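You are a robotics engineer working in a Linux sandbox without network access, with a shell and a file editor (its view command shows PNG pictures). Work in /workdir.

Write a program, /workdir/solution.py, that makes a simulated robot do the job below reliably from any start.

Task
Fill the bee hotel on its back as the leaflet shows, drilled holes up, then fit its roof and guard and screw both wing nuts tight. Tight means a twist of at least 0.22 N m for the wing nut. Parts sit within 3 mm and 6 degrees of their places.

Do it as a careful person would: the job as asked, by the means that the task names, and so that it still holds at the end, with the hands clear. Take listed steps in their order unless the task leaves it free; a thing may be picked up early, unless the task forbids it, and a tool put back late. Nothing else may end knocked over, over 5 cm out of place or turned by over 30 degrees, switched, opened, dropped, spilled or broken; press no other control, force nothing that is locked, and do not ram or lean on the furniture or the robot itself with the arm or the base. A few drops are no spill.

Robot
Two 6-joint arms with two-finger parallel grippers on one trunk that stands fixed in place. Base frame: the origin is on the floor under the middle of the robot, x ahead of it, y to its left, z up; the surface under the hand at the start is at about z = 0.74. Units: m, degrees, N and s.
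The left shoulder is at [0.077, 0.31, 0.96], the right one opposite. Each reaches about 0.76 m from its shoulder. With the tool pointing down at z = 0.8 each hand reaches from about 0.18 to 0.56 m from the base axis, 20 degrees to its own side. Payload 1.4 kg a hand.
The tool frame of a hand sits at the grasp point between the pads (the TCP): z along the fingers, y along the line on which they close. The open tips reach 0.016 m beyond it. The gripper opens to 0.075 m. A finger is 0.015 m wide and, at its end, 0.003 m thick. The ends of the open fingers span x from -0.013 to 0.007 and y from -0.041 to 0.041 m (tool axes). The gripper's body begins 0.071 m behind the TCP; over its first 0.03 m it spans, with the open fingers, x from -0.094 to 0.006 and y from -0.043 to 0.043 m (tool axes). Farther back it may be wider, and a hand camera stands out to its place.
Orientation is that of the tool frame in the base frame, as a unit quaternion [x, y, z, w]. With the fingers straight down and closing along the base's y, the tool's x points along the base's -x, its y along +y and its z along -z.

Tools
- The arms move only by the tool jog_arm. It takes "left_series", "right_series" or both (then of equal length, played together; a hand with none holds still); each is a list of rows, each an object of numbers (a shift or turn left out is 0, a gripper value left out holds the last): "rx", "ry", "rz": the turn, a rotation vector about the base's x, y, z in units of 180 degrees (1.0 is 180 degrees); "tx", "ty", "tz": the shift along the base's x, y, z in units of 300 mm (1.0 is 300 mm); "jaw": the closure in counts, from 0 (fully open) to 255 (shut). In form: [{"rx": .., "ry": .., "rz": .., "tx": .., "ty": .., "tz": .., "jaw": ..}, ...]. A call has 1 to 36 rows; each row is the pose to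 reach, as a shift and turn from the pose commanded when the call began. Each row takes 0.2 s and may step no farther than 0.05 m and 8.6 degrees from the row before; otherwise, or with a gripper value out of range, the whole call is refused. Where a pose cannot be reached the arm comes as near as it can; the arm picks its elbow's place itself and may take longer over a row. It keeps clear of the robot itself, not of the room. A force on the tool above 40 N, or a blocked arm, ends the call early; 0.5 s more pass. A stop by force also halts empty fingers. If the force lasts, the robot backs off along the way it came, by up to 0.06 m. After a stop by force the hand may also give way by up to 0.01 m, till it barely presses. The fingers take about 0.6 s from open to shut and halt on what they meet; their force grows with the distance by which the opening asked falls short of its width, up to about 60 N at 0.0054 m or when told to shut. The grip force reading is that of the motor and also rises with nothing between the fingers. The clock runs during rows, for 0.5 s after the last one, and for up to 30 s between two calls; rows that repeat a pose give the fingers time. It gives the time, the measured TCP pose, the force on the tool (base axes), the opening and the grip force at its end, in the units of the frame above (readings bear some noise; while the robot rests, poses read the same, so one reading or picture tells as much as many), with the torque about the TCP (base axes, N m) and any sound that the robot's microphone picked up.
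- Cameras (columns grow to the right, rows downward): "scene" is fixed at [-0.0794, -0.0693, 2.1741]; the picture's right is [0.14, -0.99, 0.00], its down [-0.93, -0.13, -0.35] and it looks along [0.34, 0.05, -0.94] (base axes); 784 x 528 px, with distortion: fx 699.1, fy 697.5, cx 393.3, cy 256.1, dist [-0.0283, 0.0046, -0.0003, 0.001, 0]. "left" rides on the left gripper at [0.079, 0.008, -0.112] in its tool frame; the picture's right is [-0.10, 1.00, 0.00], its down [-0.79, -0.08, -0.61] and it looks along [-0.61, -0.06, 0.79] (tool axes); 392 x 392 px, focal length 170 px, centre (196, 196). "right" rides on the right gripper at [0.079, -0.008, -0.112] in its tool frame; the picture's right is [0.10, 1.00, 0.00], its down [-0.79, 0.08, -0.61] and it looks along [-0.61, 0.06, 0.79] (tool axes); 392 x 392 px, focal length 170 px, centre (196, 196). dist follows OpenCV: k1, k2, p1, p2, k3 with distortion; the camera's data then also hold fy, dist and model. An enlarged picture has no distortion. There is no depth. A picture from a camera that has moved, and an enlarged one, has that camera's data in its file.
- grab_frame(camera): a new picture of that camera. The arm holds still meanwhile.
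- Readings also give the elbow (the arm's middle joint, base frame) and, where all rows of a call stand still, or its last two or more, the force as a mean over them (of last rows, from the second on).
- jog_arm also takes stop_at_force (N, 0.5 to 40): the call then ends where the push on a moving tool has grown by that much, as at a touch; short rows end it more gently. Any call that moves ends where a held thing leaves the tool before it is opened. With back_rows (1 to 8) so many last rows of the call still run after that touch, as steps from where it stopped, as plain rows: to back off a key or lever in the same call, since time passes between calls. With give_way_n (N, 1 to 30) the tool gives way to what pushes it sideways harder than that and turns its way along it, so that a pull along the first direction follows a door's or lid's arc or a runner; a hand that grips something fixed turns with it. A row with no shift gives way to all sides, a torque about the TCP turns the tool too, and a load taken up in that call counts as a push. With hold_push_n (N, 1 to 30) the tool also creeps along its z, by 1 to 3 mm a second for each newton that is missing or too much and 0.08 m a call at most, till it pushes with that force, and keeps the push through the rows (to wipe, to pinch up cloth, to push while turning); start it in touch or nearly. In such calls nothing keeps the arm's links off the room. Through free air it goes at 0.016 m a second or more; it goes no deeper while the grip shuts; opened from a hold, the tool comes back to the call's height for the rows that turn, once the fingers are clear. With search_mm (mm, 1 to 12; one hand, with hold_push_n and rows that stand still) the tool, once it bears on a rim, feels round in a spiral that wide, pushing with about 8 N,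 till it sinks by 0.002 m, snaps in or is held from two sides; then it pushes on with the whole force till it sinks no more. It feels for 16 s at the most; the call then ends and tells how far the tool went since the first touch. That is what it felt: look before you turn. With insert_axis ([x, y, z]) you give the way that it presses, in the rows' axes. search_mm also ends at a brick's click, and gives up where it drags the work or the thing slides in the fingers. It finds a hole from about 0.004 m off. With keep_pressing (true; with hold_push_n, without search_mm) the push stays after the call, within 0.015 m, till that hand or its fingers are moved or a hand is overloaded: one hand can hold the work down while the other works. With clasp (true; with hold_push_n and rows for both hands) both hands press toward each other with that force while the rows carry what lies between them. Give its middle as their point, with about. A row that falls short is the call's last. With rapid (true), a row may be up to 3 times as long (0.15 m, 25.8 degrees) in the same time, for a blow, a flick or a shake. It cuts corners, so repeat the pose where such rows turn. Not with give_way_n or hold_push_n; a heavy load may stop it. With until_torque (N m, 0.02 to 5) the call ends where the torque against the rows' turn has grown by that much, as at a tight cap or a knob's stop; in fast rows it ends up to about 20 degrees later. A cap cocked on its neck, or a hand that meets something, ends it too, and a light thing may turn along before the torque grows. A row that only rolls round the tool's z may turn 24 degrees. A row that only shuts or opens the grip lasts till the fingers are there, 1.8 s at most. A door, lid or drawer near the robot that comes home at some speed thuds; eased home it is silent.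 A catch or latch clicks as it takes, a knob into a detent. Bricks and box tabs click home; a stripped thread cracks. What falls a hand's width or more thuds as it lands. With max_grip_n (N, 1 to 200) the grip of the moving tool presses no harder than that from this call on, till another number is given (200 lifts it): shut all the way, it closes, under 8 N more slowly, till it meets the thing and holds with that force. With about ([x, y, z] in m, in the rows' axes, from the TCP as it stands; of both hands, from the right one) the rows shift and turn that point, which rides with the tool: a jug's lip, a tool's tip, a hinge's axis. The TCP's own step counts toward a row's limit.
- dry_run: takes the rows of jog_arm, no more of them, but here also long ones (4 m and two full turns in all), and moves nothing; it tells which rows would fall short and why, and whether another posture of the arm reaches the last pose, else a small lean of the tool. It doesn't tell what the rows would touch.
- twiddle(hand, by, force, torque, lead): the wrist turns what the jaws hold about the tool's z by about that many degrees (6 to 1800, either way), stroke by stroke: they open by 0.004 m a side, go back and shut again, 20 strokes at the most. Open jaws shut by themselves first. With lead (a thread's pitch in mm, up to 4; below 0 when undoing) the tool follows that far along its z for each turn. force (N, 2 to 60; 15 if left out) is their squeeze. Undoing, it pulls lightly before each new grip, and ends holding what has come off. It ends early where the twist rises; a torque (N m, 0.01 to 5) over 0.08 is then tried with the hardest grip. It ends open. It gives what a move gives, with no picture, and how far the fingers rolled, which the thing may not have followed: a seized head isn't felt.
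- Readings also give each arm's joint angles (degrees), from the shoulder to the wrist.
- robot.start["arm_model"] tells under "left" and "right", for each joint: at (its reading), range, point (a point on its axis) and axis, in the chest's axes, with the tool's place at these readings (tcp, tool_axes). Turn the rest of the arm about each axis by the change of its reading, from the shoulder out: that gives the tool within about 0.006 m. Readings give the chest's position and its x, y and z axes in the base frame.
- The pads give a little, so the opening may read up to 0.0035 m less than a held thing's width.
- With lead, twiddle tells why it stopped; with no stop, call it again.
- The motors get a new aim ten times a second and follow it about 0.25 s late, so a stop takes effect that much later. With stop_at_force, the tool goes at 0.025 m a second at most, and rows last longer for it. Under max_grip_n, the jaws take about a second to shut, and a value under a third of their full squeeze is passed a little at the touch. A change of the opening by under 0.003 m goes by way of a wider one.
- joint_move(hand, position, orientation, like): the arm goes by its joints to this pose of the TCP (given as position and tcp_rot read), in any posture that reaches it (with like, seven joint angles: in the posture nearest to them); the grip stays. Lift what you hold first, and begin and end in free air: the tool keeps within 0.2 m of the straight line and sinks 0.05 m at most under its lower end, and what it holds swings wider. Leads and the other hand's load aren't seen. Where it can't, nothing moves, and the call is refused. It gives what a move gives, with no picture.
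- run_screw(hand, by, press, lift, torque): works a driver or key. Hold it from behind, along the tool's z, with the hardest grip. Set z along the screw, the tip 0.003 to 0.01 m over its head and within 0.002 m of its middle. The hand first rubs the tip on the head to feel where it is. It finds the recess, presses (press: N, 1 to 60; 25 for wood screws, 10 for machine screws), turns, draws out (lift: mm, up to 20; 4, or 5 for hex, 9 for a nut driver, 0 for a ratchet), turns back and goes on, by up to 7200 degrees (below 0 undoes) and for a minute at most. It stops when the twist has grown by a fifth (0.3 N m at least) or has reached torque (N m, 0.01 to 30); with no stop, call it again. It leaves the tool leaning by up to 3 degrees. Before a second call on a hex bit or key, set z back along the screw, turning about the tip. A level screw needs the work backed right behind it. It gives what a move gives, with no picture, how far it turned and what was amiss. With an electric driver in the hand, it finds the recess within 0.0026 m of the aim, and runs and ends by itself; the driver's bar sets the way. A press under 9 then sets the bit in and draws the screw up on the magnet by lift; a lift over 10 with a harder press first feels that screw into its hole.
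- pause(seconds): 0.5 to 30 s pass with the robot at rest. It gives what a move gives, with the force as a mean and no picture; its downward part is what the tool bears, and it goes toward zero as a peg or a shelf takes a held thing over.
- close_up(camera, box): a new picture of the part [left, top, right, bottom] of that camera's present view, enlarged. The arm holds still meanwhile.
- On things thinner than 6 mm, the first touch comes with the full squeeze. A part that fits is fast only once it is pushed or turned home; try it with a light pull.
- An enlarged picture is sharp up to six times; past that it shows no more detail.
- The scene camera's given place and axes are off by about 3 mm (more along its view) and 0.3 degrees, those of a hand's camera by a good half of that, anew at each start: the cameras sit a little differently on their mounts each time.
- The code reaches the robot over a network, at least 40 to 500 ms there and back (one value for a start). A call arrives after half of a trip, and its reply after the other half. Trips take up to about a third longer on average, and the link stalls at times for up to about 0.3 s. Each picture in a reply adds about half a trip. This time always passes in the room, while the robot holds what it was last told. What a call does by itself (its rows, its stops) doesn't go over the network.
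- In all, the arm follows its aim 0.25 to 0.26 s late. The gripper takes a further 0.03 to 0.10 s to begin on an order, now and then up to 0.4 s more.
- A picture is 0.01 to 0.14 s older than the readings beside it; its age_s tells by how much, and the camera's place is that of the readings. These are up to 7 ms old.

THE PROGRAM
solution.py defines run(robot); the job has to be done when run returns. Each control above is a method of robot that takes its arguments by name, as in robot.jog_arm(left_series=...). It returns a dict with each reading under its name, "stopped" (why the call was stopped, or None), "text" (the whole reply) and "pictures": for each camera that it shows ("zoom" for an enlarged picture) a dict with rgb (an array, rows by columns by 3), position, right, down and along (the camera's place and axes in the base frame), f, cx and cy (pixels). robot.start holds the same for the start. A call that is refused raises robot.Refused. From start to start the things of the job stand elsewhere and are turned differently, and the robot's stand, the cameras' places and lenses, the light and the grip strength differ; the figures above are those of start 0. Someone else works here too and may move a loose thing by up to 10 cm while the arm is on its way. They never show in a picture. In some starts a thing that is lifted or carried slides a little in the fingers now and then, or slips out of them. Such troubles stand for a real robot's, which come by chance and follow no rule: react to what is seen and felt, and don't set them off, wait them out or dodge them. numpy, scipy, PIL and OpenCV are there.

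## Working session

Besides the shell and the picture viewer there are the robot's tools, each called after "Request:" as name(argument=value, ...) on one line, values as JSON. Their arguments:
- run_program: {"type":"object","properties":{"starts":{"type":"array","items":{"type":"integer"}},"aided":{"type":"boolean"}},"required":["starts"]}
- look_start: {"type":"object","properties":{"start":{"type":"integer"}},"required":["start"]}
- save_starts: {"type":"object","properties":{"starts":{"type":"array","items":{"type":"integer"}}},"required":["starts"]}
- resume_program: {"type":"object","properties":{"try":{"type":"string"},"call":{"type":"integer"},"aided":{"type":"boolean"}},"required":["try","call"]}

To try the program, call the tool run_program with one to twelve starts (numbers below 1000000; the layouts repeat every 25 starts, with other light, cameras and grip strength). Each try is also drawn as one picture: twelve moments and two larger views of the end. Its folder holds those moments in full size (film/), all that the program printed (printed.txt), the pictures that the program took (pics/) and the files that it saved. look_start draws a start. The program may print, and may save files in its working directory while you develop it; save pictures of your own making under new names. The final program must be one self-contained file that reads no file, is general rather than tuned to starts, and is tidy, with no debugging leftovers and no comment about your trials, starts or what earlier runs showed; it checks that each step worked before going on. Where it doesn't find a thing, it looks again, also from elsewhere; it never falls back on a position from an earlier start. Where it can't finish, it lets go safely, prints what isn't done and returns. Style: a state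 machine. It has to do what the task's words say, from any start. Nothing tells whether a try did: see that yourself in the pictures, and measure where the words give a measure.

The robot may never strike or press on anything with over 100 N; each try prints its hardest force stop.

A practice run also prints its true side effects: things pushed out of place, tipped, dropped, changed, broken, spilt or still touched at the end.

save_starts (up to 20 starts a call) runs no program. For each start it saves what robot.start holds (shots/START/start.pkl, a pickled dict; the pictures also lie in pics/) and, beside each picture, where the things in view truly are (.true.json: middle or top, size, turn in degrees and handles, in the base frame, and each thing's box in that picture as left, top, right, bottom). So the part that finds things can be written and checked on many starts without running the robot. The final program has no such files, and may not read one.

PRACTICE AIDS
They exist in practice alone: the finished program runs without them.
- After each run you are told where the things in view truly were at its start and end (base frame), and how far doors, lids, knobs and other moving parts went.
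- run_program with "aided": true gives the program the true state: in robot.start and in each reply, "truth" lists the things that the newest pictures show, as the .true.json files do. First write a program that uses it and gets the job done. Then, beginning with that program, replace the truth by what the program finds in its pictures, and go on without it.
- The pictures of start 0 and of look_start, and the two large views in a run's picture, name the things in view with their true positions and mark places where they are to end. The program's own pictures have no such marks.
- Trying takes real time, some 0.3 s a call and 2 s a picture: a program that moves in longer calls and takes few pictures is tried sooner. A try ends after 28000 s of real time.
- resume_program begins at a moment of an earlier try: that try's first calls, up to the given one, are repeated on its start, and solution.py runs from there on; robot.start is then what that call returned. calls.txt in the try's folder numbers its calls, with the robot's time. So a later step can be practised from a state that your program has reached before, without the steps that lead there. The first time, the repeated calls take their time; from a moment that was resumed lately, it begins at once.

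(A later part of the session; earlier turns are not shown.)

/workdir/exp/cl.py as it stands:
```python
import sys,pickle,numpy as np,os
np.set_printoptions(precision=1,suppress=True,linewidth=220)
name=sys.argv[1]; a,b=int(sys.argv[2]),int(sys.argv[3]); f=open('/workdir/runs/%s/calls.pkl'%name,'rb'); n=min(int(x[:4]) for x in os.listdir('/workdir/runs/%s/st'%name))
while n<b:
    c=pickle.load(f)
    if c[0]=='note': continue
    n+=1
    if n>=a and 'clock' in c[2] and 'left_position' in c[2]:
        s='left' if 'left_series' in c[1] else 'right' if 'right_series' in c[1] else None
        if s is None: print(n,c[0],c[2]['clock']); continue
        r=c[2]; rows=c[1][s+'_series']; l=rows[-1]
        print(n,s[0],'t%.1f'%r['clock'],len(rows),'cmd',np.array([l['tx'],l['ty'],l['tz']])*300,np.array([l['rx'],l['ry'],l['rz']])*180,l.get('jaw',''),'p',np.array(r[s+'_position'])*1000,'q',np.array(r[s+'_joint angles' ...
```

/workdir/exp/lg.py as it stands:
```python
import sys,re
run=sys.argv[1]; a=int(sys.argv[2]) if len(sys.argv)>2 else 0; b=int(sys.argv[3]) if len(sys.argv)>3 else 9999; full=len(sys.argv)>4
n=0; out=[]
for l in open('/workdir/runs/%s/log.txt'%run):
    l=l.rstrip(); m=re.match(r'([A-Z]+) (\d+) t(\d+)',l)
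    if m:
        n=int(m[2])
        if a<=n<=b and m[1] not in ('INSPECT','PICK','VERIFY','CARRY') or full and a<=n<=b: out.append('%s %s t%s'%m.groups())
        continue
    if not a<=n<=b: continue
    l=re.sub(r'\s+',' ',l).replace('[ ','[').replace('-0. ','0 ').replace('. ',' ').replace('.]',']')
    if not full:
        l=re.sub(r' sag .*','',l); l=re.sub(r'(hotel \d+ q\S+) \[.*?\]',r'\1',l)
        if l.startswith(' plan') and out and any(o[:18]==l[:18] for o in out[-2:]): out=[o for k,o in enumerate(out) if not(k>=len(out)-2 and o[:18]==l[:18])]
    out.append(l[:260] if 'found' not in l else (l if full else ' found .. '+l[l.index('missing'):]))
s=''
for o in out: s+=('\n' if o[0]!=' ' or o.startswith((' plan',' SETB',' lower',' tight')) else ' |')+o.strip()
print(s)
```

```bash
cd /workdir; python exp/lg.py 032_start40 | cut -c1-330 | tail -n +20 | head -90
```

```text
CHOOSE 413 t750 |again 418 q0.86 2 [0.7 1.7 -0.2 0.1 -0.1 -0.5]
plan r bamboo cane (0.265 0.005 0.769) yaw -0 tilt 0 r0.37 lean 0 skew 0 gap 40 -> place lean 0 cost 1.6 0.7s |glance 422 q0.58 [1.1 0.6 -1.4 0.2 -0.2 0 ] |grasp 425 [-3.1 -1.8 3.4 0.1 -0.1 0.2] gap 17.0 of 18.0 |side q0.86 [-3 -0.9 -1.6 -0.1 0.3 -0.2] across 0.22 |hotel 427 q0.73 both q0.74 [-1.9 -1.1 -1.4 0.8 0.2 0 ] SLID foot
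lower 440 goal 16 ok (1.5 -0.1 52) (0.5 -0.1 30) (-0.1 0.6 23) w(-1.9 0.5 22) (-1.0 0.6 20) (-1.7 0.8 17) |hotel 445 q0.75 |part 446 q0.81 [0.3 0.1 0.3 0.3 0 0 ]
CHOOSE 446 t828 |again 450 q0.96 2 [0.4 2.4 -0.2 0.2 0 -0.5]
plan r bamboo cane (0.314 0.080 0.777) yaw -1 tilt 0 r0.46 lean 5 skew 0 gap 40 -> place lean 5 cost 1.7 0.6s |glance 454 q0.75 [-0.1 1.9 -0.8 0.2 -0.2 0 ] |grasp 457 [-4.5 -6 2.1 0 0 0 ] gap 15.9 of 18.0 |side q0.85 [1.8 -0.1 -1.5 0 0.2 0.3] across 0.77 |hotel 459 q0.78 both q0.72 [-0.2 0.1 -2.4 -0.6 -0.9 0.1] SLID foot [4.5 0.
lower 475 goal 16 ok (-1.0 0.6 56) (-1.1 -0.2 34) (-1.2 -0.1 23) w(-1.4 -0.9 24) (-1.0 -0.9 20) (-0.9 -0.9 20) |hotel 480 q0.76 |part 481 q0.85 [0 0.4 0.3 0.3 -0.5 0 ]
CHOOSE 481 t899 |again 486 q0.91 2 [-2.2 -0.5 0.2 0 -0.2 -1.8]
plan l bamboo cane (0.443 0.407 0.763) yaw -2 tilt 1 r0.40 lean 4 skew 0 gap 40 -> place lean 5 cost 1.7 0.3s |glance 490 q0.70 [1.5 0.3 0.1 -0.1 -0.1 0 ] |grasp 493 [1.5 0.5 2 0 0 0 ] gap 15.4 of 18.0 |side q0.78 [-0.1 2.2 1.2 0.1 -0.2 0.4] across 0.70 |hotel 495 q0.85 both q0.81 [1.5 -0.7 -2 0.1 -0.4 0 ] SLID foot [0.4 -3.9 92
lower 509 goal 16 ok (1.1 -1.5 50) (0.9 0.7 28) (0.9 0.2 18) (1.1 0.5 18) |hotel 514 q0.85 |part 515 q0.86 [0.5 -0.3 -0.9 -0.1 -0.7 0 ]
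CHOOSE 515 t966 |again 519 q0.93 2 [0.7 -0.7 -0.6 0.2 -0.1 -0.3]
plan l bamboo cane (0.500 0.128 0.776) yaw -0 tilt 0 r0.47 lean 5 skew 0 gap 40 -> place lean 5 cost 1.6 0.3s |glance 522 q0.64 [-0.8 -1.9 -2.4 0.2 0.2 0 ] |grasp 525 [2.4 1.8 0.1 -0.3 0 0.3] gap 15.8 of 18.0 |side q0.75 [-0.9 3.6 0.5 0.6 -0.2 0.3] across 0.79 |hotel 527 q0.91 both q0.78 [-1.2 -0.6 -1 0.1 -0.2 0 ] foot [1.2 1.7 
lower 537 goal 19 ok (0.6 -0.5 53) (0.4 -0.5 30) (0.8 0.8 18) |hotel 542 q0.92 |part 543 q0.81 [0 -0.5 -0.6 -0.2 -0.5 0 ]
CHOOSE 543 t1017 |again 547 q0.98 2 [-0.7 -1.8 -0.5 -0.1 -0.1 0 ]
plan l bamboo cane (0.486 0.009 0.768) yaw 0 tilt 0 r0.52 lean 5 skew 0 gap 40 -> place lean 5 cost 2.4 0.4s |glance 551 q0.82 [0 1.2 -1.1 -0.1 0.1 0 ] |grasp 554 [-1.7 0.9 -2.4 0.2 0 0 ] gap 16.0 of 18.0 |hotel 542 q0.92 load q0.81 [0.1 -0.6 -0.5 0.1 0.3 0 ]
CHOOSE 562 t1062 |again 566 q0.94 2 [0.3 1.8 -3.8 1.1 1 0.1]
plan l bamboo cane (0.407 0.495 0.765) yaw 60 tilt 1 r0.40 lean 5 skew 0 gap 40 -> place lean 5 cost 1.6 0.3s |glance 569 q0.73 [1.8 -2 -0.9 -0.3 0.1 0.2] |grasp 572 [1.1 0.1 2 0.3 -0.2 -0.2] gap 16.4 of 18.0 |side q0.76 [2 3 0.5 0.4 -0.5 0.1] across 0.78 |hotel 574 q0.91 both q0.85 [1.1 -0.2 -2.4 -0.4 -0.2 0 ] SLID foot [3.8 -8
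lower 588 goal 16 ok (0.0 -0.4 50) (-2.2 0.5 28) (-0.9 1.0 15) (-0.8 0.2 14) |hotel 593 q0.89 |part 594 q0.85 [0.1 -0.4 -0.2 -0.1 -0.4 0 ]
CHOOSE 594 t1121 |again 598 q0.99 2 [-1.8 -1.2 -0.7 0 -0.2 -0.1]
plan l bamboo cane (0.539 0.009 0.768) yaw -0 tilt 0 r0.56 lean 25 skew 0 gap 40 -> place lean 25 cost 4.9 0.4s |glance 602 q0.87 [0.1 0.3 -1.8 0.2 0.3 0 ] |grasp 605 [-3.9 2.6 -7.1 0.5 0.7 0.1] gap 16.8 of 18.0 |hotel 593 q0.89 load q0.86 [-1.1 -0.8 -0.7 0.2 0.2 -0.1]
CHOOSE 612 t1162 |again 616 q0.97 2 [1 1.9 -3 0.9 0.5 0 ]
plan l bamboo cane (0.405 0.363 0.766) yaw -15 tilt 1 r0.35 lean 5 skew 0 gap 40 -> place lean 5 cost 1.7 0.3s |glance 619 q0.82 [-0.9 -1.9 -1.4 -0.3 0.3 0.2] |grasp 622 [1 0.7 -0.2 0.2 0 -0.1] gap 16.6 of 18.0 |side q0.78 [2.8 2.9 0.8 0.3 -0.5 0.1] across 0.78 |hotel 624 q0.90 both q0.80 [-0.2 -0.6 -0.9 0.1 0.1 0 ] foot [4 -3.5
lower 637 goal 19 ok (-0.6 -0.6 52) (-0.6 -0.0 31) (-0.7 -0.1 18) |hotel 642 q0.90 |part 643 q0.85 [0.3 0.5 -0.8 -0.3 -0.7 0 ]
CHOOSE 643 t1217 |again 647 q0.96 2 [-1.3 0.2 0.9 0.2 0 -0.8]
plan l nesting tube (0.574 0.135 0.770) yaw -1 tilt 0 r0.54 lean 25 skew 0 gap 46 -> place lean 25 cost 5.2 0.1s |glance 651 q0.83 [0.8 0.9 1.9 0.4 0.6 0 ] |grasp 654 [-0.6 0.5 -2.1 0.1 0.1 0.1] gap 22.4 of 24.0 |side q0.81 [-2.2 3.6 -1.3 0.9 -0.1 0 ] across 0.78 |hotel 656 q0.88 both q0.64 [0 -0.7 -4.4 0.3 -1 -0.1] SLID foot [6
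lower 687 goal 19 STUCK (-4.3 -8.1 39) (-3.2 -6.6 24) (-2.4 -6.6 24) w(-2.4 -3.3 23) (-2.4 -2.9 23) w(-1.5 -2.2 23) (-1.7 -2.0 23) w(-1.1 -1.6 23) (-0.9 -1.1 23) w(-3.2 -0.5 23) (-2.9 -0.2 23) (-4.9 -5.3 65)
SETBACK 687 Setback the nesting tube did not go in
RECOVER 687 t1329 |load q0.91 [-0.3 0.3 0.5 -0.3 0.1 0.1]
CHOOSE 697 t1351 |again 701 q0.92 2 [-1.5 -1 -0.6 0.2 0.2 0.2]
plan l nesting tube (0.270 0.394 0.768) yaw 0 tilt 1 r0.23 lean 15 skew 0 gap 46 -> place lean 15 cost 5.9 0.2s |glance 704 q0.55 [-2.4 -2.4 -0.7 0 0.5 0.1] |grasp 707 [0.7 1 0.4 0.2 0.3 -0.2] gap 22.3 of 24.0 |side q0.77 [-4.9 2.4 -3.3 0.6 -0.1 0.2] across 0.80 |hotel 709 q0.87 both q0.70 [-0.2 -0.8 0.8 0.3 0.1 0.1] SLID foot [
lower 724 goal 19 ok (-7.0 -9.8 38) (-5.2 -6.4 24) (-6.8 -3.5 23) w(-5.5 -1.6 23) (-6.2 -1.3 22) |hotel 729 q0.80 |part 730 q0.20 [0.2 0 -0.2 0.2 0.8 0 ] |hotel 732 q0.86 |part 733 q0.15 [0.2 0.2 10.6 0 -1 0 ] |hotel 735 q0.85 |part 736 q0.31 [-0.2 0.2 9.1 0.6 0.1 0 ]
SEARCH 736 t1434 |found .. missing {'nesting tube': 1} 1s |found .. missing {'nesting tube': 1} 2s |found .. missing {'nesting tube': 1} 1s |found .. missing {'nesting tube': 1} 1s
SURVEY 757 t1485 |again 846 q0.76 66 [-2.2 0.5 -0.2 0.5 0.3 0 ] |found .. missing {'nesting tube': 2} 29s |found .. missing {'nesting tube': 2} 3s |found .. missing {'nesting tube': 1} 1s |found .. missing {'nesting tube': 1} 1s |found .. missing {'nesting tube': 1} 1s |found .. missing {'nesting tube': 1} 0s
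CHOOSE 870 t1670 |again 874 q0.90 2 [-0.9 0.6 0.3 0 -0.3 -2.8]
plan l nesting tube (0.403 0.362 0.763) yaw -3 tilt 1 r0.35 lean 20 skew 0 gap 46 -> place lean 20 cost 5.7 0.2s |glance 878 q0.59 [0.8 -2.7 0.2 -0.5 -0.4 0.1] |grasp 881 [-0.6 1.4 0.2 0.2 -0.1 0.3] gap 22.1 of 24.0 |side q0.72 [-2.8 4.1 -1 1 -0.6 0.2] across 0.42 |hotel 883 q0.90 both q0.67 [0.8 -0.7 -1.7 0.2 0 0 ] SLID foot [5
lower 910 goal 19 STUCK (1.2 1.4 56) (4.3 2.3 36) (6.8 1.9 36) w(2.9 -1.0 36) (6.8 -1.6 35) w(3.2 2.0 33) (7.2 1.6 32) w(3.4 2.5 32) (7.1 1.5 31) w(4.0 1.8 32) (6.9 1.6 32) (0.2 -0.8 70)
SETBACK 910 Setback the nesting tube did not go in
RECOVER 910 t1796 |side q0.70 [-4 1.7 -2.7 0.5 0.1 0.4] across 0.82 |hotel 915 q0.81 both q0.63 [-1.6 -0.4 -2.7 0.5 -3 0.2] SLID foot [6.1 0.3 88.3] |side q0.71 [-5.3 0.2 -3.3 0.4 0 0.2] across 0.82 |hotel 921 q0.86 both q0.70 [-0.5 0 1.1 -0.1 0 -0.1] SLID foot [3 1.1 92.7] |hotel 927 q0.87 load q0.70 [0 0.1 0 0 0 0 ] foot [0.9 
lower 941 goal 19 STUCK (-3.2 -2.4 47) (-0.2 1.5 34) (-0.5 2.5 33) w(1.4 1.5 32) (-0.4 3.8 32) w(3.3 1.1 32) (1.1 3.8 32) w(4.3 2.0 32) (2.5 3.8 32) w(3.0 2.4 33) (1.7 3.5 32) (-2.3 -3.4 70)
SETBACK 941 Setback the nesting tube did not go in
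RECOVER 941 t1892 |load q0.74 [-5.5 0.2 -3.9 0 -6.9 0 ] SLID |load q0.74 [-5.5 0.1 -3.8 0 -6.9 0 ] SLID
CHOOSE 955 t1927 |again 959 q0.97 2 [2.3 -0.4 -2.1 0.6 1.1 0 ]
plan l nesting tube (0.374 0.459 0.767) yaw 90 tilt 1 r0.35 lean 24 skew 0 gap 46 -> place lean 25 cost 6.3 0.1s |glance 962 q0.82 [0.7 -1.1 -1.5 0.2 0.2 -0.1] |grasp 965 [0.1 0 -0.2 -0.2 -0.5 0 ] gap 22.2 of 24.0 |side q0.74 [0.8 2.5 -0.8 0.7 -0.3 0 ] across 0.79 |hotel 967 q0.78 both q0.71 [1.2 -0.4 -3.3 -0.1 -0.7 0.1] SLID fo
SETBACK 977 Setback right hand out of reach, approached as far as the arm can
RECOVER 977 t1975 |side q0.78 [-2.1 4 0 1.1 0.1 0 ] across 0.69 |hotel 982 q0.75 both q0.70 [-0.1 0.1 1.7 -0.1 1 0 ] SLID foot [-1.9 -4.9 85.4] |hotel 988 q0.75 load q0.87 [0 -0.1 0.3 0 0.2 0 ] foot [-0.1 -1 74.2]
lower 1002 goal 19 STUCK (-3.6 -7.7 44) (9.2 5.9 35) (12.2 9.4 32) w(9.8 4.9 35) (11.5 6.6 32) w(11.4 6.2 33) (13.1 8.2 31) w(12.5 7.8 31) (13.9 8.5 30) w(14.0 7.5 31) (14.8 9.3 29) (-4.6 -10.1 53)
SETBACK 1002 Setback the nesting tube did not go in
RECOVER 1002 t2044 |side q0.78 [-2.5 4.2 -1.5 0.8 0.1 0.1] across 0.79 |hotel 1006 q0.76 both q0.21 [1.3 0.1 -0.6 -0.2 1.1 0.1] foot [-6.3 -10.1 74.6] |hotel 1012 q0.79 load q0.23 [0.3 0.2 0 -0.1 0.2 0 ] foot [-3.2 -7.1 56.3] |hotel 1015 q0.76 load q0.23 [0.3 0.2 0 -0.2 0.1 0.1] foot [-3.8 -4.9 65.9]
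lower 1029 goal 19 STUCK (-1.9 -3.2 49) (1.6 2.3 38) (5.7 7.7 34) w(4.3 4.2 35) (7.8 8.4 32) w(8.3 2.6 33) (9.7 6.1 30) w(7.9 2.3 27) (8.9 2.8 26) w(9.5 2.6 23) (10.2 2.9 24) (-1.5 -2.6 70)
SETBACK 1029 Setback the nesting tube did not go in
RECOVER 1029 t2116 |load q0.21 [-0.5 0.9 -0.2 -0.7 -0.2 0.3]
CHOOSE 1039 t2138 |again 1043 q0.82 2 [-3.2 2.3 -17.6 122.9 -32.7 -127.2]
plan l nesting tube (0.401 0.363 0.751) yaw 172 tilt 90 r0.35 lean 45 skew 0 gap 35 -> spot (0.37 0.46) yaw 105 tilt 0 lean 45 cost 13.9 0.9s |glance 1046 q0.81 [1.9 -2.8 -3.1 0.1 0.6 0.2] |glance 1048 q0.81 [0 1.5 -0.1 0 0.1 0.2] |grasp 1051 [0.4 -0.4 -0.7 0 0.1 -0.4] gap 21.5 of 24.0 |load q0.71 [-0.7 -0.6 -0.1 0.1 0.1 0.1]
CHOOSE 1058 t2178 |again 1062 q0.93 2 [1.4 1.3 -0.3 0.3 0 -0.1]
plan l nesting tube (0.393 0.409 0.769) yaw -60 tilt 0 r0.35 lean 15 skew 0 gap 46 -> place lean 15 cost 7.9 0.3s |glance 1066 q0.65 [-1.8 -1.1 -1.6 0.2 0.7 0.1] |grasp 1069 [-1.1 0.2 1.1 -0.3 -0.1 -0.2] gap 22.3 of 24.0 |side q0.74 [-4 1.5 -2.4 0.5 0.1 0.5] across 0.81 |hotel 1071 q0.80 both q0.71 [-0.4 -0.7 1.5 0.2 0.2 0.1] SL
lower 1094 goal 19 STUCK (-5.7 -8.1 43) (-1.7 0.7 36) (-0.5 8.3 31) w(2.1 5.9 31) (0.7 8.0 31) w(2.8 5.6 32) (0.3 8.4 30) w(0.3 5.8 30) (-0.3 9.0 30) w(0.1 7.2 31) (-0.6 8.2 30) (-8.7 -10.7 52)
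SETBACK 1094 Setback the nesting tube did not go in
RECOVER 1094 t2281 |load q0.41 [1 -0.1 1.4 -0.1 0.1 0 ]
CHOOSE 1105 t2309 |again 1109 q0.97 2 [0.2 20.3 -3.1 0.1 1.5 -90 ]
plan l nesting tube (0.403 0.511 0.766) yaw 0 tilt 1 r0.40 lean 24 skew 0 gap 46 -> place lean 25 cost 8.2 0.2s |glance 1112 q0.84 [0.9 -0.8 -0.8 -0.2 0.6 0.3] |grasp 1115 [-0.3 -0.1 -1 -0.3 -0.4 0.2] gap 22.3 of 24.0 |side q0.75 [0.4 2.3 -1 0.8 -0.2 -0.1] across 0.79 |hotel 1117 q0.79 both q0.73 [0.8 -0.3 -3 -0.2 -0.8 0.1] SLID
lower 1144 goal 19 STUCK (-1.5 -3.1 45) (2.8 4.7 34) (2.9 4.9 33) w(2.4 4.3 34) (3.4 5.2 33) w(5.4 4.4 34) (5.6 4.8 33) w(4.0 3.8 33) (4.0 4.2 33) w(4.4 3.8 34) (4.1 5.4 32) (-1.5 -0.4 74)
SETBACK 1144 Setback the nesting tube did not go in
RECOVER 1144 t2408 |load q0.80 [0.6 0.2 -0.1 -0.2 1.2 0.1]
CHOOSE 1154 t2429 |again 1158 q0.94 2 [0.3 0.8 -0.6 0.3 0.1 -0.1]
plan l nesting tube (0.404 0.362 0.768) yaw -0 tilt 0 r0.35 lean 20 skew 0 gap 46 -> place lean 20 cost 8.3 0.3s |glance 1161 q0.58 [-1.7 -0.6 -1 0.2 0.4 0 ] |grasp 1164 [-0.8 1 0.3 0 -0.2 0.2] gap 22.5 of 24.0 |side q0.74 [-1.2 5 0.6 1.1 -0.4 -0.2] across 0.02 |hotel 1166 q0.90 both q0.78 [-1.4 -1 2.5 0.4 0.5 0.1] SLID foot [1.
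lower 1189 goal 19 STUCK (-1.8 -5.7 47) (1.3 -0.6 33) (4.2 1.3 31) w(1.2 0.5 31) (4.0 0.2 31) w(3.3 0.5 32) (4.8 -0.0 31) w(3.3 -2.8 32) (3.8 -2.3 31) w(2.0 0.2 31) (3.5 0.4 31) (-0.9 -2.7 70)
SETBACK 1189 Setback the nesting tube did not go in
RECOVER 1189 t2523 |load q0.79 [-1.1 0.4 -0.1 -0.4 -1.1 -0.1]
CHOOSE 1199 t2544 |again 1203 q0.92 2 [2.4 2.2 -2.8 0.8 1.2 0 ]
plan l nesting tube (0.409 0.364 0.766) yaw 60 tilt 1 r0.35 lean 29 skew 0 gap 46 -> place lean 31 cost 8.6 0.3s |glance 1206 q0.82 [0.4 -1.9 -1.3 0.1 0.1 0 ] |grasp 1209 [0 1.3 -0.2 -0.3 0 -0.1] gap 22.6 of 24.0 |side q0.74 [-2.8 3.8 1.7 1 -0.1 0.7] across 0.69 |hotel 1211 q0.78 both q0.66 [0.6 -0.8 -1.2 0.2 1.6 -0.1] SLID foot
lower 1234 goal 19 STUCK (-1.2 -3.2 49) (2.6 3.7 36) (4.3 5.2 35) w(3.1 2.6 36) (6.2 5.8 33) w(6.8 2.7 35) (8.4 5.0 33) w(6.5 1.6 34) (8.5 3.3 33) w(6.2 2.8 35) (7.5 4.7 33) (-0.2 -4.0 66)
SETBACK 1234 Setback the nesting tube did not go in
RECOVER 1234 t2639 |load q0.82 [2.7 0.1 -2.2 0 3.8 0 ] SLID
CHOOSE 1244 t2660 |again 1248 q0.91 2 [0.8 0.7 -0.8 0.2 0.1 -0.1]
plan l nesting tube (0.405 0.360 0.768) yaw -30 tilt 0 r0.35 lean 25 skew 0 gap 46 -> place lean 25 cost 9.3 0.3s |glance 1251 q0.78 [-0.6 1.3 -2.5 0.6 0.7 0.1] |grasp 1254 [-1 -1.4 -0.2 0 0.1 -0.2] gap 21.3 of 24.0 |side q0.72 [0 2.2 -0.5 0.7 -0.3 -0.2] across 0.68 |hotel 1256 q0.78 both q0.72 [1 0.3 -1.1 -0.7 0.4 0.4] SLID foo
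lower 1279 goal 19 STUCK (-3.9 -3.4 50) (1.0 4.1 36) (2.3 5.0 35) w(2.7 2.6 35) (4.9 5.9 32) w(5.6 3.1 34) (5.9 3.4 33) w(5.6 3.0 34) (6.3 4.2 32) w(6.0 3.8 34) (6.1 4.9 32) (-1.1 -3.1 69)
SETBACK 1279 Setback the nesting tube did not go in
RECOVER 1279 t2752 |load q0.91 [3 -0.8 -0.7 0.6 4.7 -0.3] SLID
CHOOSE 1289 t2773 |again 1293 q0.97 2 [1.1 1.9 -3.9 0.8 0.8 -0.3]
plan l nesting tube (0.405 0.362 0.765) yaw -15 tilt 1 r0.35 lean 15 skew 0 gap 46 -> place lean 15 cost 10.0 0.3s |glance 1296 q0.62 [-2.3 -2 0.2 -0.5 -0.1 0.1] |grasp 1299 [1.4 0.6 0.1 0.5 -0.1 -0.3] gap 21.1 of 24.0 |load q0.78 [-0.2 0.3 -0.3 -0.8 0.6 -0.2]
CHOOSE 1306 t2806 |again 1310 q0.88 2 [2.4 0 -0.9 0.2 0 0 ]
plan l nesting tube (0.407 0.360 0.768) yaw 30 tilt 0 r0.35 lean 15 skew 0 gap 46 -> place lean 15 cost 10.0 0.3s |glance 1313 q0.59 [-2.4 0.5 -1 0 0 0 ] |grasp 1316 [1 -0.5 0.9 0.1 -0.2 0.1] gap 22.5 of 24.0 |load q0.78 [-1.4 0.3 2.3 -0.8 0.8 -0.2] SLID
CHOOSE 1323 t2842 |again 1327 q0.93 2 [-0.3 1.9 -0.6 0.1 0 -0.1]
plan l nesting tube (0.373 0.459 0.768) yaw -0 tilt 0 r0.35 lean 15 skew 0 gap 46 -> place lean 15 cost 10.0 0.2s |glance 1330 q0.65 [-1.1 -1.5 -1.2 0.3 0.6 0 ] |grasp 1333 [0.8 0.9 0.6 -0.3 -0.1 0.1] gap 21.5 of 24.0 |load q0.82 [-1.1 -0.5 2.3 -0.1 0.2 0 ] SLID
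CHOOSE 1340 t2877 |again 1344 q0.94 2 [3.1 -0.2 -0.8 0.3 0 0 ]
plan l nesting tube (0.371 0.457 0.768) yaw 45 tilt 0 r0.35 lean 15 skew 0 gap 46 -> place lean 15 cost 10.0 0.2s |glance 1347 q0.60 [-2.9 0.3 -1.1 0.1 0.2 0 ] |grasp 1350 [-0.2 0.4 -0.4 -0.1 -0.1 0.1] gap 22.7 of 24.0 |load q0.74 [0.4 -0.3 0.7 -0.2 0.2 -0.1]
CHOOSE 1357 t2911 |again 1361 q0.91 2 [2.6 1 -0.8 0.2 0.1 0 ]
plan l nesting tube (0.406 0.360 0.768) yaw 30 tilt 0 r0.35 lean 15 skew 0 gap 46 -> place lean 15 cost 10.0 0.3s |glance 1364 q0.56 [-2.2 0.3 -1 0 -0.1 0 ] |grasp 1367 [-2.2 -0.3 -2.3 -0.1 0 0.2] gap 21.4 of 24.0 |load q0.77 [-0.9 0 2.4 -0.5 0.8 -0.1] SLID
CHOOSE 1374 t2946 |again 1378 q0.87 2 [1.6 1 -0.8 0.3 0.1 0 ]
plan l nesting tube (0.395 0.409 0.768) yaw -0 tilt 0 r0.35 lean 15 skew 0 gap 46 -> place lean 15 cost 10.0 0.3s |glance 1381 q0.59 [-1.5 -1.8 -1.5 0 0.2 0 ] |grasp 1384 [-1 0.9 0.5 -0.1 0.3 0.2] gap 22.2 of 24.0 |load q0.74 [-0.1 -0.2 0.4 -0.2 0.1 -0.1]
CHOOSE 1391 t2981
```

```bash
cd /workdir; python exp/cl.py 032_start40 654 690 | cut -c1-220; grep -n "lower 687" -B12 runs/032_start40/log.txt | cut -c1-250
```

```text
654 l t1241.2 5 cmd [ 0.5 -0.6 32.9] [-0.2 -0.4 -0. ]  p [573.7 133.5 834. ] q [18.2 54.7 58.3 43.4 91.   1. ] F [-1.8 -0.1 -0.1] gap 22.4 
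655 l t1246.1 18 cmd [-232.7 -297.1   66.3] [ -0.9   0.4 -44.6]  p [ 341.5 -165.3  905.7] q [58.5 54.3 43.1 58.4 88.4 -2.3] F [-2.4  5.  -1.2] gap 22.4 
657 r t1250.9 15 cmd [ 21.2 274.9 -25.2] [  7.8 -24.4  32.5]  p [ 280.5 -279.6  989.3] q [ -9.5 -19.3 120.1  61.9  75.3  20. ] F [-0.1 -1.1  0.5] gap 27.0 
659 r t1254.1 9 cmd [ -20.8 -275.4   21.1] [ -7.4  25.1 -32.3]  p [ 260.5 -551.7 1008.6] q [-51.4  22.9  70.6  87.8  92.4   8.5] F [-3.5  3.4 -2.1] gap 27.0 
661 l t1258.3 14 cmd [  6.8  -0.3 -20.1] [ 0.6 -0.4  1. ]  p [ 348.6 -165.2  882.5] q [58.1 55.9 45.1 55.1 88.9 -2.4] F [-0.6  0.8 -0.3] gap 22.4 
664 r t1263.4 15 cmd [ 25.2 274.2 -42.6] [  7.2 -25.1  31.9]  p [ 286.5 -283.   964.6] q [-10.1 -18.2 125.   55.6  75.5  20.1] F [0.2 0.5 0.6] gap 27.0 
666 r t1266.3 9 cmd [ -25.2 -274.2   42.6] [ -7.2  25.1 -31.9]  p [ 261.2 -553.6 1007.4] q [-51.7  23.3  70.4  87.6  92.1   8.5] F [-3.   4.3 -3.2] gap 27.0 
668 l t1270.3 13 cmd [ 1.8  3.9 -3.1] [1.  0.5 0.3]  p [ 349.  -160.7  878.6] q [57.8 56.4 44.9 56.1 89.3 -2.2] F [-0.1  0.  -0.5] gap 22.4 
671 r t1275.0 15 cmd [111.6 266.1 -82.3] [ 32.1 -20.2  23.1]  p [ 369.  -290.8  924.2] q [-18.3  17.5 106.   57.7  55.1  16.9] F [-0.5  0.4  0.3] gap 27.0 
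673 r t1278.1 9 cmd [-111.6 -266.1   82.3] [-32.1  20.2 -23.1]  p [ 259.6 -554.8 1007.3] q [-51.9  23.3  70.4  87.6  92.3   8.5] F [-0.1  0.8 -1.2] gap 27.0 
675 l t1280.5 5 cmd [ -1.8   3.1 -23.3] [-0.2  0.1 -0.3]  p [ 347.6 -158.   854.4] q [57.8 55.3 52.4 49.7 89.1 -2.6] F [-0.1 -0.6 -0.3] gap 22.5 
676 l t1282.1 4 cmd [ -0.1   0.1 -23.7] [0.2 0.1 0. ]  p [ 347.9 -159.   840.1] q [57.8 55.1 56.1 45.3 89.  -2.6] F [ 1.4 -0.5  0.3] gap 22.5 
677 l t1284.1 4 cmd [  0.   -0.1 -11.9] [-0. -0.  0.]  p [ 346.9 -159.6  839.6] q [57.9 54.5 57.4 44.1 88.8 -2.5] F [ 2.1 -2.6  5.6] gap 22.5 
678 l t1292.6 36 cmd [-1.9  3.1  1.2] [ 1.   0.6 -0.1]  p [ 349.9 -160.7  839.2] q [57.7 55.  56.8 44.  88.9 -2.6] F [-0.6  0.6  3.8] gap 22.5 
679 l t1294.5 4 cmd [ 2.  -3.2 -0.8] [-1.  -0.6  0.1]  p [ 348.9 -161.8  839. ] q [57.8 55.  56.8 43.9 89.  -2.5] F [-0.4  0.5  5.9] gap 22.5 
680 l t1302.6 36 cmd [-3.3  1.6  3.5] [0.6 0.2 0. ]  p [ 349.1 -162.3  839.1] q [57.8 54.9 57.  43.5 88.9 -2.4] F [-2.1  3.2  3.7] gap 22.5 
681 l t1304.1 4 cmd [ 3.3 -1.6 -3.5] [-0.6 -0.2 -0. ]  p [ 349.3 -162.3  838.9] q [57.8 54.9 57.2 43.3 89.  -2.4] F [-2.5  4.5  3.7] gap 22.5 
682 l t1312.0 36 cmd [-2.3  3.8 -1.4] [ 1.2  0.8 -0.1]  p [ 350.5 -162.5  838.8] q [57.7 55.1 56.7 43.6 88.9 -2.4] F [-1.   1.6  2.7] gap 22.5 
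683 l t1313.6 4 cmd [ 2.4 -3.8  1.5] [-1.2 -0.8  0.1]  p [ 350.6 -162.6  839. ] q [57.7 54.8 57.4 42.9 88.9 -2.4] F [-0.5 -0.7  5.3] gap 22.5 
684 l t1321.5 36 cmd [-1.4  4.1  1.4] [ 0.8  0.6 -0.1]  p [ 352.9 -161.1  838.9] q [57.4 55.  57.  43.4 88.7 -2.7] F [ 2.2 -2.8  6. ] gap 22.5 
685 l t1323.0 4 cmd [ 1.3 -4.1 -1.5] [-0.8 -0.6  0.1]  p [ 351.9 -162.1  838.9] q [57.5 55.1 56.6 43.6 88.7 -2.6] F [-0.5  0.   4.3] gap 22.5 
686 l t1325.1 4 cmd [1.9 2.  7.6] [-0.1  0.1  0.1]  p [ 353.2 -161.2  839.1] q [57.3 55.  57.  43.3 88.7 -2.6] F [ 0.2 -0.1  2.9] gap 22.5 
687 l t1328.6 10 cmd [-3.4 -3.1 52.7] [-0.3 -0.6 -0.3]  p [ 347.7 -158.9  880.7] q [57.8 54.1 48.8 53.6 88.9 -2.7] F [ 3.4 -6.1  0.7] gap 22.5 
688 l t1329.7 1 cmd [0. 0. 0.] [0. 0. 0.] 255 p [ 348.4 -158.4  881.5] q [57.7 54.2 48.4 53.9 88.9 -2.6] F [-1.   2.8 -0.5] gap 22.5 
689 l t1331.6 5 cmd [-0.4  7.3  7.4] [1.4 1.  0.2]  p [ 344.3 -151.4  887.9] q [57.7 54.2 46.5 57.8 89.  -2.7] F [ 4.6 -5.   0.2] gap 22.5 
690 l t1336.2 16 cmd [ 57.  516.8 -63.8] [-1.4 -0.6 44.7]  p [405.2 365.5 828.5] q [-13.   17.  121.7  20.9  78.6 -26.5] F [-0.8 -0.1  0.2] gap 22.4 
201-PICK 647 t1226 cpu159 #8
202-    glance 651 q0.83 [0.8 0.9 1.9 0.4 0.6 0. ]
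203-    grasp 654 [-0.6  0.5 -2.1  0.1  0.1  0.1] gap 22.4 of 24.0 sag [ 0.2  1.  -2.2  1.4 -0.4 -0.1]
204-CARRY 654 t1241 cpu159 #8
205-    side q0.81 [-2.2  3.6 -1.3  0.9 -0.1 -0. ] across 0.78
206-    hotel 656 q0.88 [ 2.2  0.7  1.1 -0.2 -0.3  0.4] both q0.64 [ 0.  -0.7 -4.4  0.3 -1.  -0.1] SLID foot [  6.8 -11.   87.9]
207-    hotel 662 q0.89 [-0.6 -0.2  0.2  0.2  0.  -0.1] load q0.86 [-0.4 -0.1  2.3 -0.1  1.2  0. ] SLID foot [ 3.  -3.1 66.3]
208-    side q0.85 [-1.4  3.9 -1.1  0.7 -0.1  0.1] across 0.78
209-     both q0.65 [ 0.   0.1 -0.1 -0.  -0.   0. ]  foot [ 2.6 -3.5 70.6]
210-    hotel 669 q0.88 [-0.7 -0.3  0.1  0.  -0.1 -0.1] load q0.85 [-0.3 -0.1  2.1 -0.1  1.2  0. ] SLID foot [-3.2 -5.4 62.7]
211-    side q0.82 [ 0.6  2.5 -0.5  0.6 -0.1 -0.2] across 0.67
212-     both q0.73 [-0.3 -0.   1.8 -0.1  1.   0.1] SLID foot [-3.1 -4.3 65. ]
213:    lower 687 goal 19 STUCK (-4.3 -8.1 39) (-3.2 -6.6 24) (-2.4 -6.6 24) w(-2.4 -3.3 23) (-2.4 -2.9 23) w(-1.5 -2.2 23) (-1.7 -2.0 23) w(-1.1 -1.6 23) (-0.9 -1.1 23) w(-3.2 -0.5 23) (-2.9 -0.2 23) (-4.9 -5.3 65)
```

```bash
cd /workdir; cat src/planner.py src/kin.py
```

```text
from world import *

HOVER, LOOK_HEIGHT = 0.04, 0.011
SPARE_GAPS, RELEASE_GAP = (0.022, 0.011), 0.009
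REGRIP_COST, MISFIT_COST = 9.0, 2.0
SMALL = 0.035
COMPARTMENTS = [(a * 0.055, b * 0.045, 0) for a in (-1, 1) for b in (-1, 1)]
FEET = CASE.shape.spheres[CASE.shape.spheres[:, 2] < 0.02] + (0, 0, 0.001, 0)
EAVES = placed(ROOF_PLACE.T, ROOF.shape.spheres[ROOF.shape.spheres[:, 2] < 0.02])


class Goals:
    """Poses at which a thing may be let go, with what each costs and the things that lie in its way."""

    def __init__(self, poses, costs, place=None, blockers=None):
        self.poses, self.costs, self.place = np.array(poses).reshape(-1, 4, 4), np.array(costs, float), place
        self.blockers = blockers or [[]] * len(self.costs)

    def best(self, count, bias):
        chosen = cheapest(self.costs + bias, count)
        return Goals(self.poses[chosen], self.costs[chosen], self.place, [self.blockers[k] for k in chosen])


class Transfer:
    """One pick and one release. `frame` is the thing's own frame turned by a symmetry, `hand` the tool's pose in it."""

    def __init__(self, arm, thing, grip, frame, hand, gap, release):
        self.arm, self.thing, self.grip, self.frame, self.hand, self.gap = arm, thing, grip, frame, hand, gap
        self.release, self.cost, self.blockers = release, release.cost, list(release.blockers)

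    @property
    def T(self):
        return self.thing.T @ self.frame @ self.hand


class Release:
    """Where a held thing is to be let go: in its place, or on the table when that is None."""

    def __init__(self, cost=np.inf, T=None, place=None, gap=None, blockers=()):
        self.cost, self.T, self.place, self.gap, self.blockers = cost, T, place, gap, blockers


def way_out(hands):
    """The direction in which open fingers leave a thing: upward, along their pads."""
    closing = hands[..., :3, 1]
    up = Z - closing * closing[..., 2:]
    return up / np.linalg.norm(up, axis=-1, keepdims=True).clip(1e-6)


def lean_of(hands):
    return np.degrees(np.arccos(np.clip(-hands[..., 2, 2], -1, 1)))


def stretch(q):
    """The cost of a nearly straight elbow, with which the hand is least sure."""
    return excess(-np.nan_to_num(q[..., 2]), -44, 5)


def strain(arm, hands, lift, easy_lean, most_lean):
    """What each tool pose costs the arm, which also has to reach it lifted; infinite where it can't."""
    cost, lean = np.full(hands.shape[:-2], np.inf), lean_of(hands)
    keep = lean < most_lean
    q = arm.joints(hands[keep])
    margin = np.minimum(joint_margin(q), joint_margin(arm.joints(shifted(hands[keep], lift * Z))))
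    effort = excess(-margin, -14, 7) + stretch(q) + (q[:, 5] / 150) ** 2 + (lean[keep] / easy_lean) ** 2
    cost[keep] = np.where(margin > 2.5, effort, np.inf)
    return cost


def cheapest(costs, count):
    order = np.argsort(costs, axis=None)[:count]
    return order[np.isfinite(costs.ravel()[order])]


class Planner:
    """Chooses the arm, the grip and the goal for the next move of a thing."""

    def __init__(self, world, arms):
        self.world, self.arms, self.failures = world, arms, []
        self.settled = self.covered = None

    def shun(self, hand):
        """Make poses like this one, at which a step has failed, dearer."""
        self.failures.append(hand)

    def shunned(self, hands):
        cost = np.zeros(hands.shape[:-2])
        for failed in self.failures:
            near = np.linalg.norm(hands[..., :3, 3] - failed[:3, 3], axis=-1) < 0.025
            cost += 2.0 * near * ((hands[..., :3, :3] * failed[:3, :3]).sum((-1, -2)) > 2.85)
        return cost

    def insertions(self, thing, place):
        seat = self.world.one(CASE).T @ place.T
        others = [other for other in self.world.without(thing, *self.world.hotel()) if other.kind is not TRUNK]
        cost, blockers = self.world.crowding(shifted(seat, 0.003 * Z)[None], thing.shape.spheres, others, roomy=0.004)
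        poses = [shifted(seat, height * Z) @ same for height in place.releases for same in place.turns]
        heights = np.array(place.releases)
        costs = np.repeat(cost + 60 * heights + excess(heights, place.catches[-1] - 0.0035, 0.002), len(place.turns))
        return Goals(poses, costs, place, blockers * len(poses))

    def rests(self, arm, thing):
        """Ways to set a thing down: upright, or if need be lying with its top toward the arm."""
        kind, poses, costs = thing.kind, [], []
        tilts = (0, -12, 12, -22, 22) if kind is NUT else (0,)
        standing = [(turn(X, tilt), range(0, 360, 15), REGRIP_COST + abs(tilt) / 15) for tilt in tilts]
        lying = [(R @ same, None, 2.5 * REGRIP_COST) for R, _, _ in kind.postures[1:] for same in (UPRIGHT, turn(Z, 180))]
        for postures in (standing, lying):
            radius = max((np.linalg.norm(((kind.shape.corners - kind.shape.middle) @ R.T)[:, :2], axis=1).max()
                          for R, _, _ in postures), default=0)
            for spot, spot_cost in self.world.spots(arm, thing, min(radius, SMALL), 6 if radius < SMALL else 40) if postures else ():
                for R, yaws, cost in postures:
                    facing = heading(ARM_BASE[arm.side] - spot) - heading(R[:, 2])
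                    for yaw in yaws or facing + np.arange(-45, 46, 15):
                        poses.append(kind.resting(turn(Z, yaw) @ R, *spot))
                        costs.append(cost + spot_cost)
        goals = Goals(poses, costs)
        if poses and kind.shape.radius > 1.5 * SMALL:
            others = self.world.without(thing)
            room = gaps(shifted(goals.poses, 0.003 * Z), kind.shape.spheres, others + self.world.reserved)
            room[:, :len(others)] += FAR_OFF * np.array([other.kind in GROUND for other in others]) * (room[:, :len(others)] > 0)
            goals.costs += np.where(room.min(1) > 0.006, REGRIP_COST + excess(-room.min(1), -0.02, 0.008), np.inf)
        return goals

    def pick_costs(self, arm, thing):
        """The tool poses for each grip, symmetry and skew, and what each costs before looking at the room."""
        kind = thing.kind
        hands = thing.T @ kind.symmetries[:, None] @ np.array([grip.skewed for grip in kind.grips])[:, None]
        costs = strain(arm, hands, 0.03, 35, 80) + (SKEWS / 9) ** 2 + (SKEWS != 0) + self.shunned(hands)
        return hands, costs + np.array([grip.cost for grip in kind.grips])[:, None, None]

    def roof_costs(self, poses):
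        """For each pose of the case, the strain of bringing the roof there; it is too large to be set down on the way."""
        best = np.full(len(poses), 30.0 * len(self.world.loose(ROOF)))
        for roof in self.world.loose(ROOF):
            for arm in self.arms:
                picks = self.pick_costs(arm, roof)[1].min((1, 2))
                usable = cheapest(picks, 60)
                hands = poses[:, None] @ ROOF_PLACE.T @ np.array([grip.T for grip in ROOF.grips])[usable]
                costs = picks[usable] + strain(arm, hands, ROOF_PLACE.entry + LOOK_HEIGHT + 0.015, 15, 30)
                best = np.minimum(best, costs.min(1, initial=np.inf))
        return best

    def overhang(self, poses, spheres):
        """How far the spheres reach over the table's front edge at each pose."""
        return TABLE_FRONT - carried(inv(self.world.one(BENCH).T) @ poses, spheres[:, :3])[..., 0].min(-1)

    def footing(self, poses, outline):
        """What the room costs the case at each pose, and the small things that would first have to go.

        The outline has to keep clear of the large things."""
        others = self.world.without(*self.world.hotel())
        large = [other for other in others if other.kind in (*GROUND, LEAFLET, ROOF, GUARD)]
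        small = [other for other in others if other not in large and other.kind not in FIXED]
        costs, blockers = [], []
        for part in np.array_split(poses, len(poses) // 100 + 1) if len(poses) else ():
            firm, soft = gaps(part, outline, large).min(1), gaps(part, FEET, small, 0.05)
            costs += list(np.where(firm > 0.004, excess(-firm, -0.02, 0.009), np.inf)
                          + np.where(soft < 0.015, 6.0, excess(-soft, -0.05, 0.025)).sum(1))
            blockers += [[small[k] for k in np.flatnonzero(row)] for row in soft < 0.015]
        return np.array(costs), blockers

    def site_goals(self, poses):
        """How well the case would stand at the poses for the rest of the job."""
        def farthest(side, points):
            return np.linalg.norm(carried(poses, points)[..., :2] - ARM_BASE[side][:2], axis=-1).max(-1)

        cost = excess(farthest("left", COMPARTMENTS), 0.46, 0.04) + excess(farthest("right", COMPARTMENTS), 0.48, 0.06)
        cost += excess(farthest("right", [(0, 0.125, 0)]), 0.47, 0.04)
        for stud in (vec(STUD_X, 0, 0), vec(-STUD_X, 0, 0)):
            cost += excess(np.minimum(*(farthest(side, [stud]) for side in ARM_BASE)), 0.43, 0.015)
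        cost += excess(self.overhang(poses, FEET), -0.025, 0.012) + excess(self.overhang(poses, EAVES), -0.005, 0.02)
        room, blockers = self.footing(poses, np.vstack([FEET, EAVES]))
        roof = np.concatenate([self.roof_costs(part) for part in np.array_split(poses, len(poses) // 100 + 1)])
        return Goals(poses, cost + room + roof, None, blockers)

    def sites(self):
        """The best poses for the case in the lane between the tray and the parts board."""
        case, bench = self.world.one(CASE), self.world.one(BENCH)
        lane = [(x, y, 0) for x in np.arange(-0.11, 0.03, 0.015) for y in np.arange(-0.345, -0.23, 0.015)]
        turns = np.array([turn(Z, heading(bench.T[:, 0]) + yaw) for yaw in range(0, 360, 30)])
        poses = np.array([pose(R, (*point[:2], TABLE)) for R in turns for point in apply(bench.T, lane)])
        return self.site_goals(poses).best(60, 1 - poses[:, :3, 0] @ case.T[:3, 0])

    def refuges(self):
        """Free poses near the case that keep it off the balls in `covered`, where something has to be got at."""
        case, steps = self.world.one(CASE), np.arange(-0.16, 0.161, 0.016)
        poses = np.array([pose(turn(Z, heading(case.T[:, 0]) + yaw), (*(case.T[:2, 3] + (x, y)), TABLE))
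                          for x in steps for y in steps for yaw in (0, -30, 30, -60, 60)])
        beyond = np.abs((self.covered[:, :3] - poses[:, None, :3, 3]) @ poses[:, :3, :3]) - CASE.shape.half
        poses = poses[(beyond.max(2) > self.covered[:, 3]).all(1) & (self.overhang(poses, FEET) < -0.01)]
        room, blockers = self.footing(poses, FEET)
        return Goals(poses, room, None, blockers).best(60, 30 * np.linalg.norm(poses[:, :3, 3] - case.T[:3, 3], axis=1))

    def better_sites(self):
        """The sites to which the case should be moved; None if it may stay, which holds until it is found elsewhere.

        A tilted case has something under its raised side."""
        case = self.world.one(CASE)
        if case.tilted:
            sole = placed(case.T, FEET * (1, 1, 0, 0))
            self.covered = sole[sole[:, 2] > TABLE + 0.6 * (sole[:, 2].max() - TABLE)] + (0, 0, 0, 0.01)
        if self.covered is not None:
            return self.refuges()
        if self.settled is None or norm(difference(case.T, self.settled) * np.repeat([1, 0.1], 3)) > 0.02:
            sites, bother = self.sites(), 4 if self.world.hotel() == [case] else 15
            if sites.costs.min(initial=np.inf) + bother < self.site_goals(case.T[None]).costs[0]:
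                return sites
            self.settled = case.T
        return None

    def goal_strain(self, arm, goals, hand):
        """The cost of each goal for a thing held with the tool at `hand` in its frame, before looking at the room."""
        hands = goals.poses @ hand
        costs = goals.costs + self.shunned(hands)
        if arm.load is not None:
            costs += (3 - (hands[:, :3, :3] * arm.T[:3, :3]).sum((1, 2))) / 8
            costs += 0 if goals.place is None else MISFIT_COST * arm.load.misfits
        if goals.place is None:
            return costs + strain(arm, hands, HOVER, 35, 70)
        return costs + strain(arm, hands, goals.place.entry + LOOK_HEIGHT, 15, 33)

    def release(self, arm, thing, hand, width, options):
        """The best of the goals for a thing held with the tool at `hand` in its frame."""
        best = Release()
        others = self.world.without(*self.world.hotel()) if thing.kind is CASE else self.world.without(thing)
        for goals in options:
            costs = self.goal_strain(arm, goals, hand)
            chosen = cheapest(costs, 100)
            if len(chosen) and costs[chosen[0]] < best.cost:
                gap = min(width + (RELEASE_GAP if goals.place else SPARE_GAPS[0]), FULL_GAP)
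                crowding, blockers = self.world.crowding(goals.poses[chosen] @ hand, arm.spheres(gap), others,
                                                         roomy=0.005 if goals.place else ROOMY)
                if arm.load is not None:
                    crowding[[bool(goals.blockers[k] + row) for k, row in zip(chosen, blockers)]] = np.inf
                k = np.argmin(costs[chosen] + crowding)
                if costs[chosen[k]] + crowding[k] < best.cost:
                    best = Release(costs[chosen[k]] + crowding[k], goals.poses[chosen[k]], goals.place, gap,
                                   goals.blockers[chosen[k]] + blockers[k])
        return best

    def transfer(self, arm, thing, options, limit):
        """The cheapest pick and release by this arm, if there is one under the limit."""
        kind, best = thing.kind, None
        hands, picks = self.pick_costs(arm, thing)
        bounds = picks.min((1, 2))
        for k in np.flatnonzero(bounds < limit):
            bounds[k] += min(self.goal_strain(arm, goals, kind.grips[k].T).min(initial=np.inf) for goals in options)
        for k in np.argsort(bounds):
            if bounds[k] >= limit:
                break
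            grip, chosen = kind.grips[k], cheapest(picks[k], 60)
            release = self.release(arm, thing, grip.T, grip.width, options)
            for gap in sorted({min(grip.width + spare, FULL_GAP) for spare in SPARE_GAPS}, reverse=True):
                if release.cost + picks[k].min() >= limit:
                    break
                crowding, blockers = self.world.crowding(hands[k].reshape(-1, 4, 4)[chosen], arm.spheres(gap), self.world.without(), thing)
                costs = picks[k].ravel()[chosen] + crowding + release.cost
                j = np.argmin(costs)
                if costs[j] < limit:
                    same, skew = divmod(chosen[j], len(SKEWS))
                    best = Transfer(arm, thing, grip, kind.symmetries[same], grip.skewed[skew], gap, release)
                    best.cost = limit = costs[j]
                    best.blockers += blockers[j]
        return best

    def options(self, arm, thing, place, sites):
        """The goals for a thing: its place, if that is due, and spots on the table; for the case, its sites."""
        if thing.kind is CASE:
            return [sites]
        return ([self.insertions(thing, place)] if place else []) + [self.rests(arm, thing)]

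    def best(self, things, place=None, sites=None):
        """The cheapest transfer of any of the things, by either arm."""
        best = None
        pairs = [(norm((thing.middle - ARM_BASE[arm.side])[:2]), thing, arm) for thing in things for arm in self.arms]
        pairs = sorted((entry for entry in pairs if entry[0] < 0.79), key=lambda entry: abs(entry[0] - 0.35))
        for direct in (True, False) if place else (False,):
            for _, thing, arm in pairs:
                limit = best.cost if best else 200.0
                if direct or limit > REGRIP_COST + 2:
                    options = [self.insertions(thing, place)] if direct else self.options(arm, thing, None, sites)
                    best = self.transfer(arm, thing, options, limit) or best
        return best
from geom import *

ARM_BASE = {"left": vec(0.06, 0.3, 0.96), "right": vec(0.06, -0.3, 0.96)}
MIRROR = {"left": -1.0, "right": 1.0}
JOINT_LOW = vec(-148, -88, 2, -88, 2, -118)
JOINT_HIGH = vec(173, 118, 175, 88, 178, 118)
JOINT_HOME = vec(0, 0, 90, 90, 90, 0)
JOINT_POINTS = np.array([[0, 0, 0], [0.02, 0, 0], [0.02, 0, 0.264], [0.265, 0, 0.324], [0.265, 0, 0.25],
                         [0.265, 0, 0.2147]])
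TCP_HOME = vec(0.221, 0, 0.0837)
UPPER_ARM, FOREARM, FOREARM_BEND = 0.264, math.hypot(0.245, 0.06), math.atan2(0.06, 0.245)
STRETCHED = 22.0


def chain(side, q):
    """Tool pose, joint points and joint axes at the joint angles q (degrees)."""
    m = MIRROR[side]
    axes = np.array([[0, 0, m], [0, 1, 0], [0, 1, 0], [0, 1, 0], [-m, 0, 0], [0, 0, -m]], float)
    R, t = np.eye(3), ARM_BASE[side].copy()
    P, A = np.zeros((6, 3)), np.zeros((6, 3))
    for j in range(6):
        P[j], A[j] = R @ JOINT_POINTS[j] + t, R @ axes[j]
        R = R @ rot(axes[j] * math.radians(q[j] - JOINT_HOME[j]))
        t = P[j] - R @ JOINT_POINTS[j]
    return pose(R @ DOWN, R @ TCP_HOME + t), P, A


def forward(side, q):
    return chain(side, q)[0]


def jacobian(side, q):
    """Tool shift (m) and turn (rad) per radian of each joint."""
    T, P, A = chain(side, q)
    return np.vstack([np.cross(A, T[:3, 3] - P).T, A.T])


def inverse(side, T):
    """Joint angles for one or many tool poses, with the elbow up; NaN where a pose is too far."""
    m = MIRROR[side]
    x, z = T[..., :3, 0], T[..., :3, 2]
    w = T[..., :3, 3] - 0.044 * x - 0.1663 * z - ARM_BASE[side]
    a = np.arctan2(w[..., 1], w[..., 0])
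    ca, sa = np.cos(a), np.sin(a)
    z_out, z_side = z[..., 0] * ca + z[..., 1] * sa, z[..., 1] * ca - z[..., 0] * sa
    lean = np.arctan2(z_out, -z[..., 2])
    r = np.hypot(w[..., 0], w[..., 1]) - 0.074 * np.sin(lean) - 0.02
    h = w[..., 2] + 0.074 * np.cos(lean)
    c = (r * r + h * h - UPPER_ARM ** 2 - FOREARM ** 2) / (2 * UPPER_ARM * FOREARM)
    bend = np.arccos(np.where(np.abs(c) < 1, c, np.nan))
    shoulder = np.arctan2(r, h) - np.arctan2(FOREARM * np.sin(bend), UPPER_ARM + FOREARM * c)
    elbow = bend + FOREARM_BEND
    ahead = np.stack([ca * np.cos(lean), sa * np.cos(lean), np.sin(lean)], -1)
    roll = np.arctan2((ahead * T[..., :3, 1]).sum(-1), -(ahead * x).sum(-1))
    return np.degrees(np.stack([m * a, shoulder, elbow, math.pi - lean - shoulder - elbow,
                                math.pi / 2 - m * np.arcsin(np.clip(z_side, -1, 1)), m * roll], -1))


def joint_margin(q):
    """Degrees left to the nearest joint limit or to the stretched elbow."""
    margin = np.minimum(np.minimum(q - JOINT_LOW, JOINT_HIGH - q).min(-1), (q[..., 2] - STRETCHED) / 2)
    return np.nan_to_num(margin, nan=-90.0)
```

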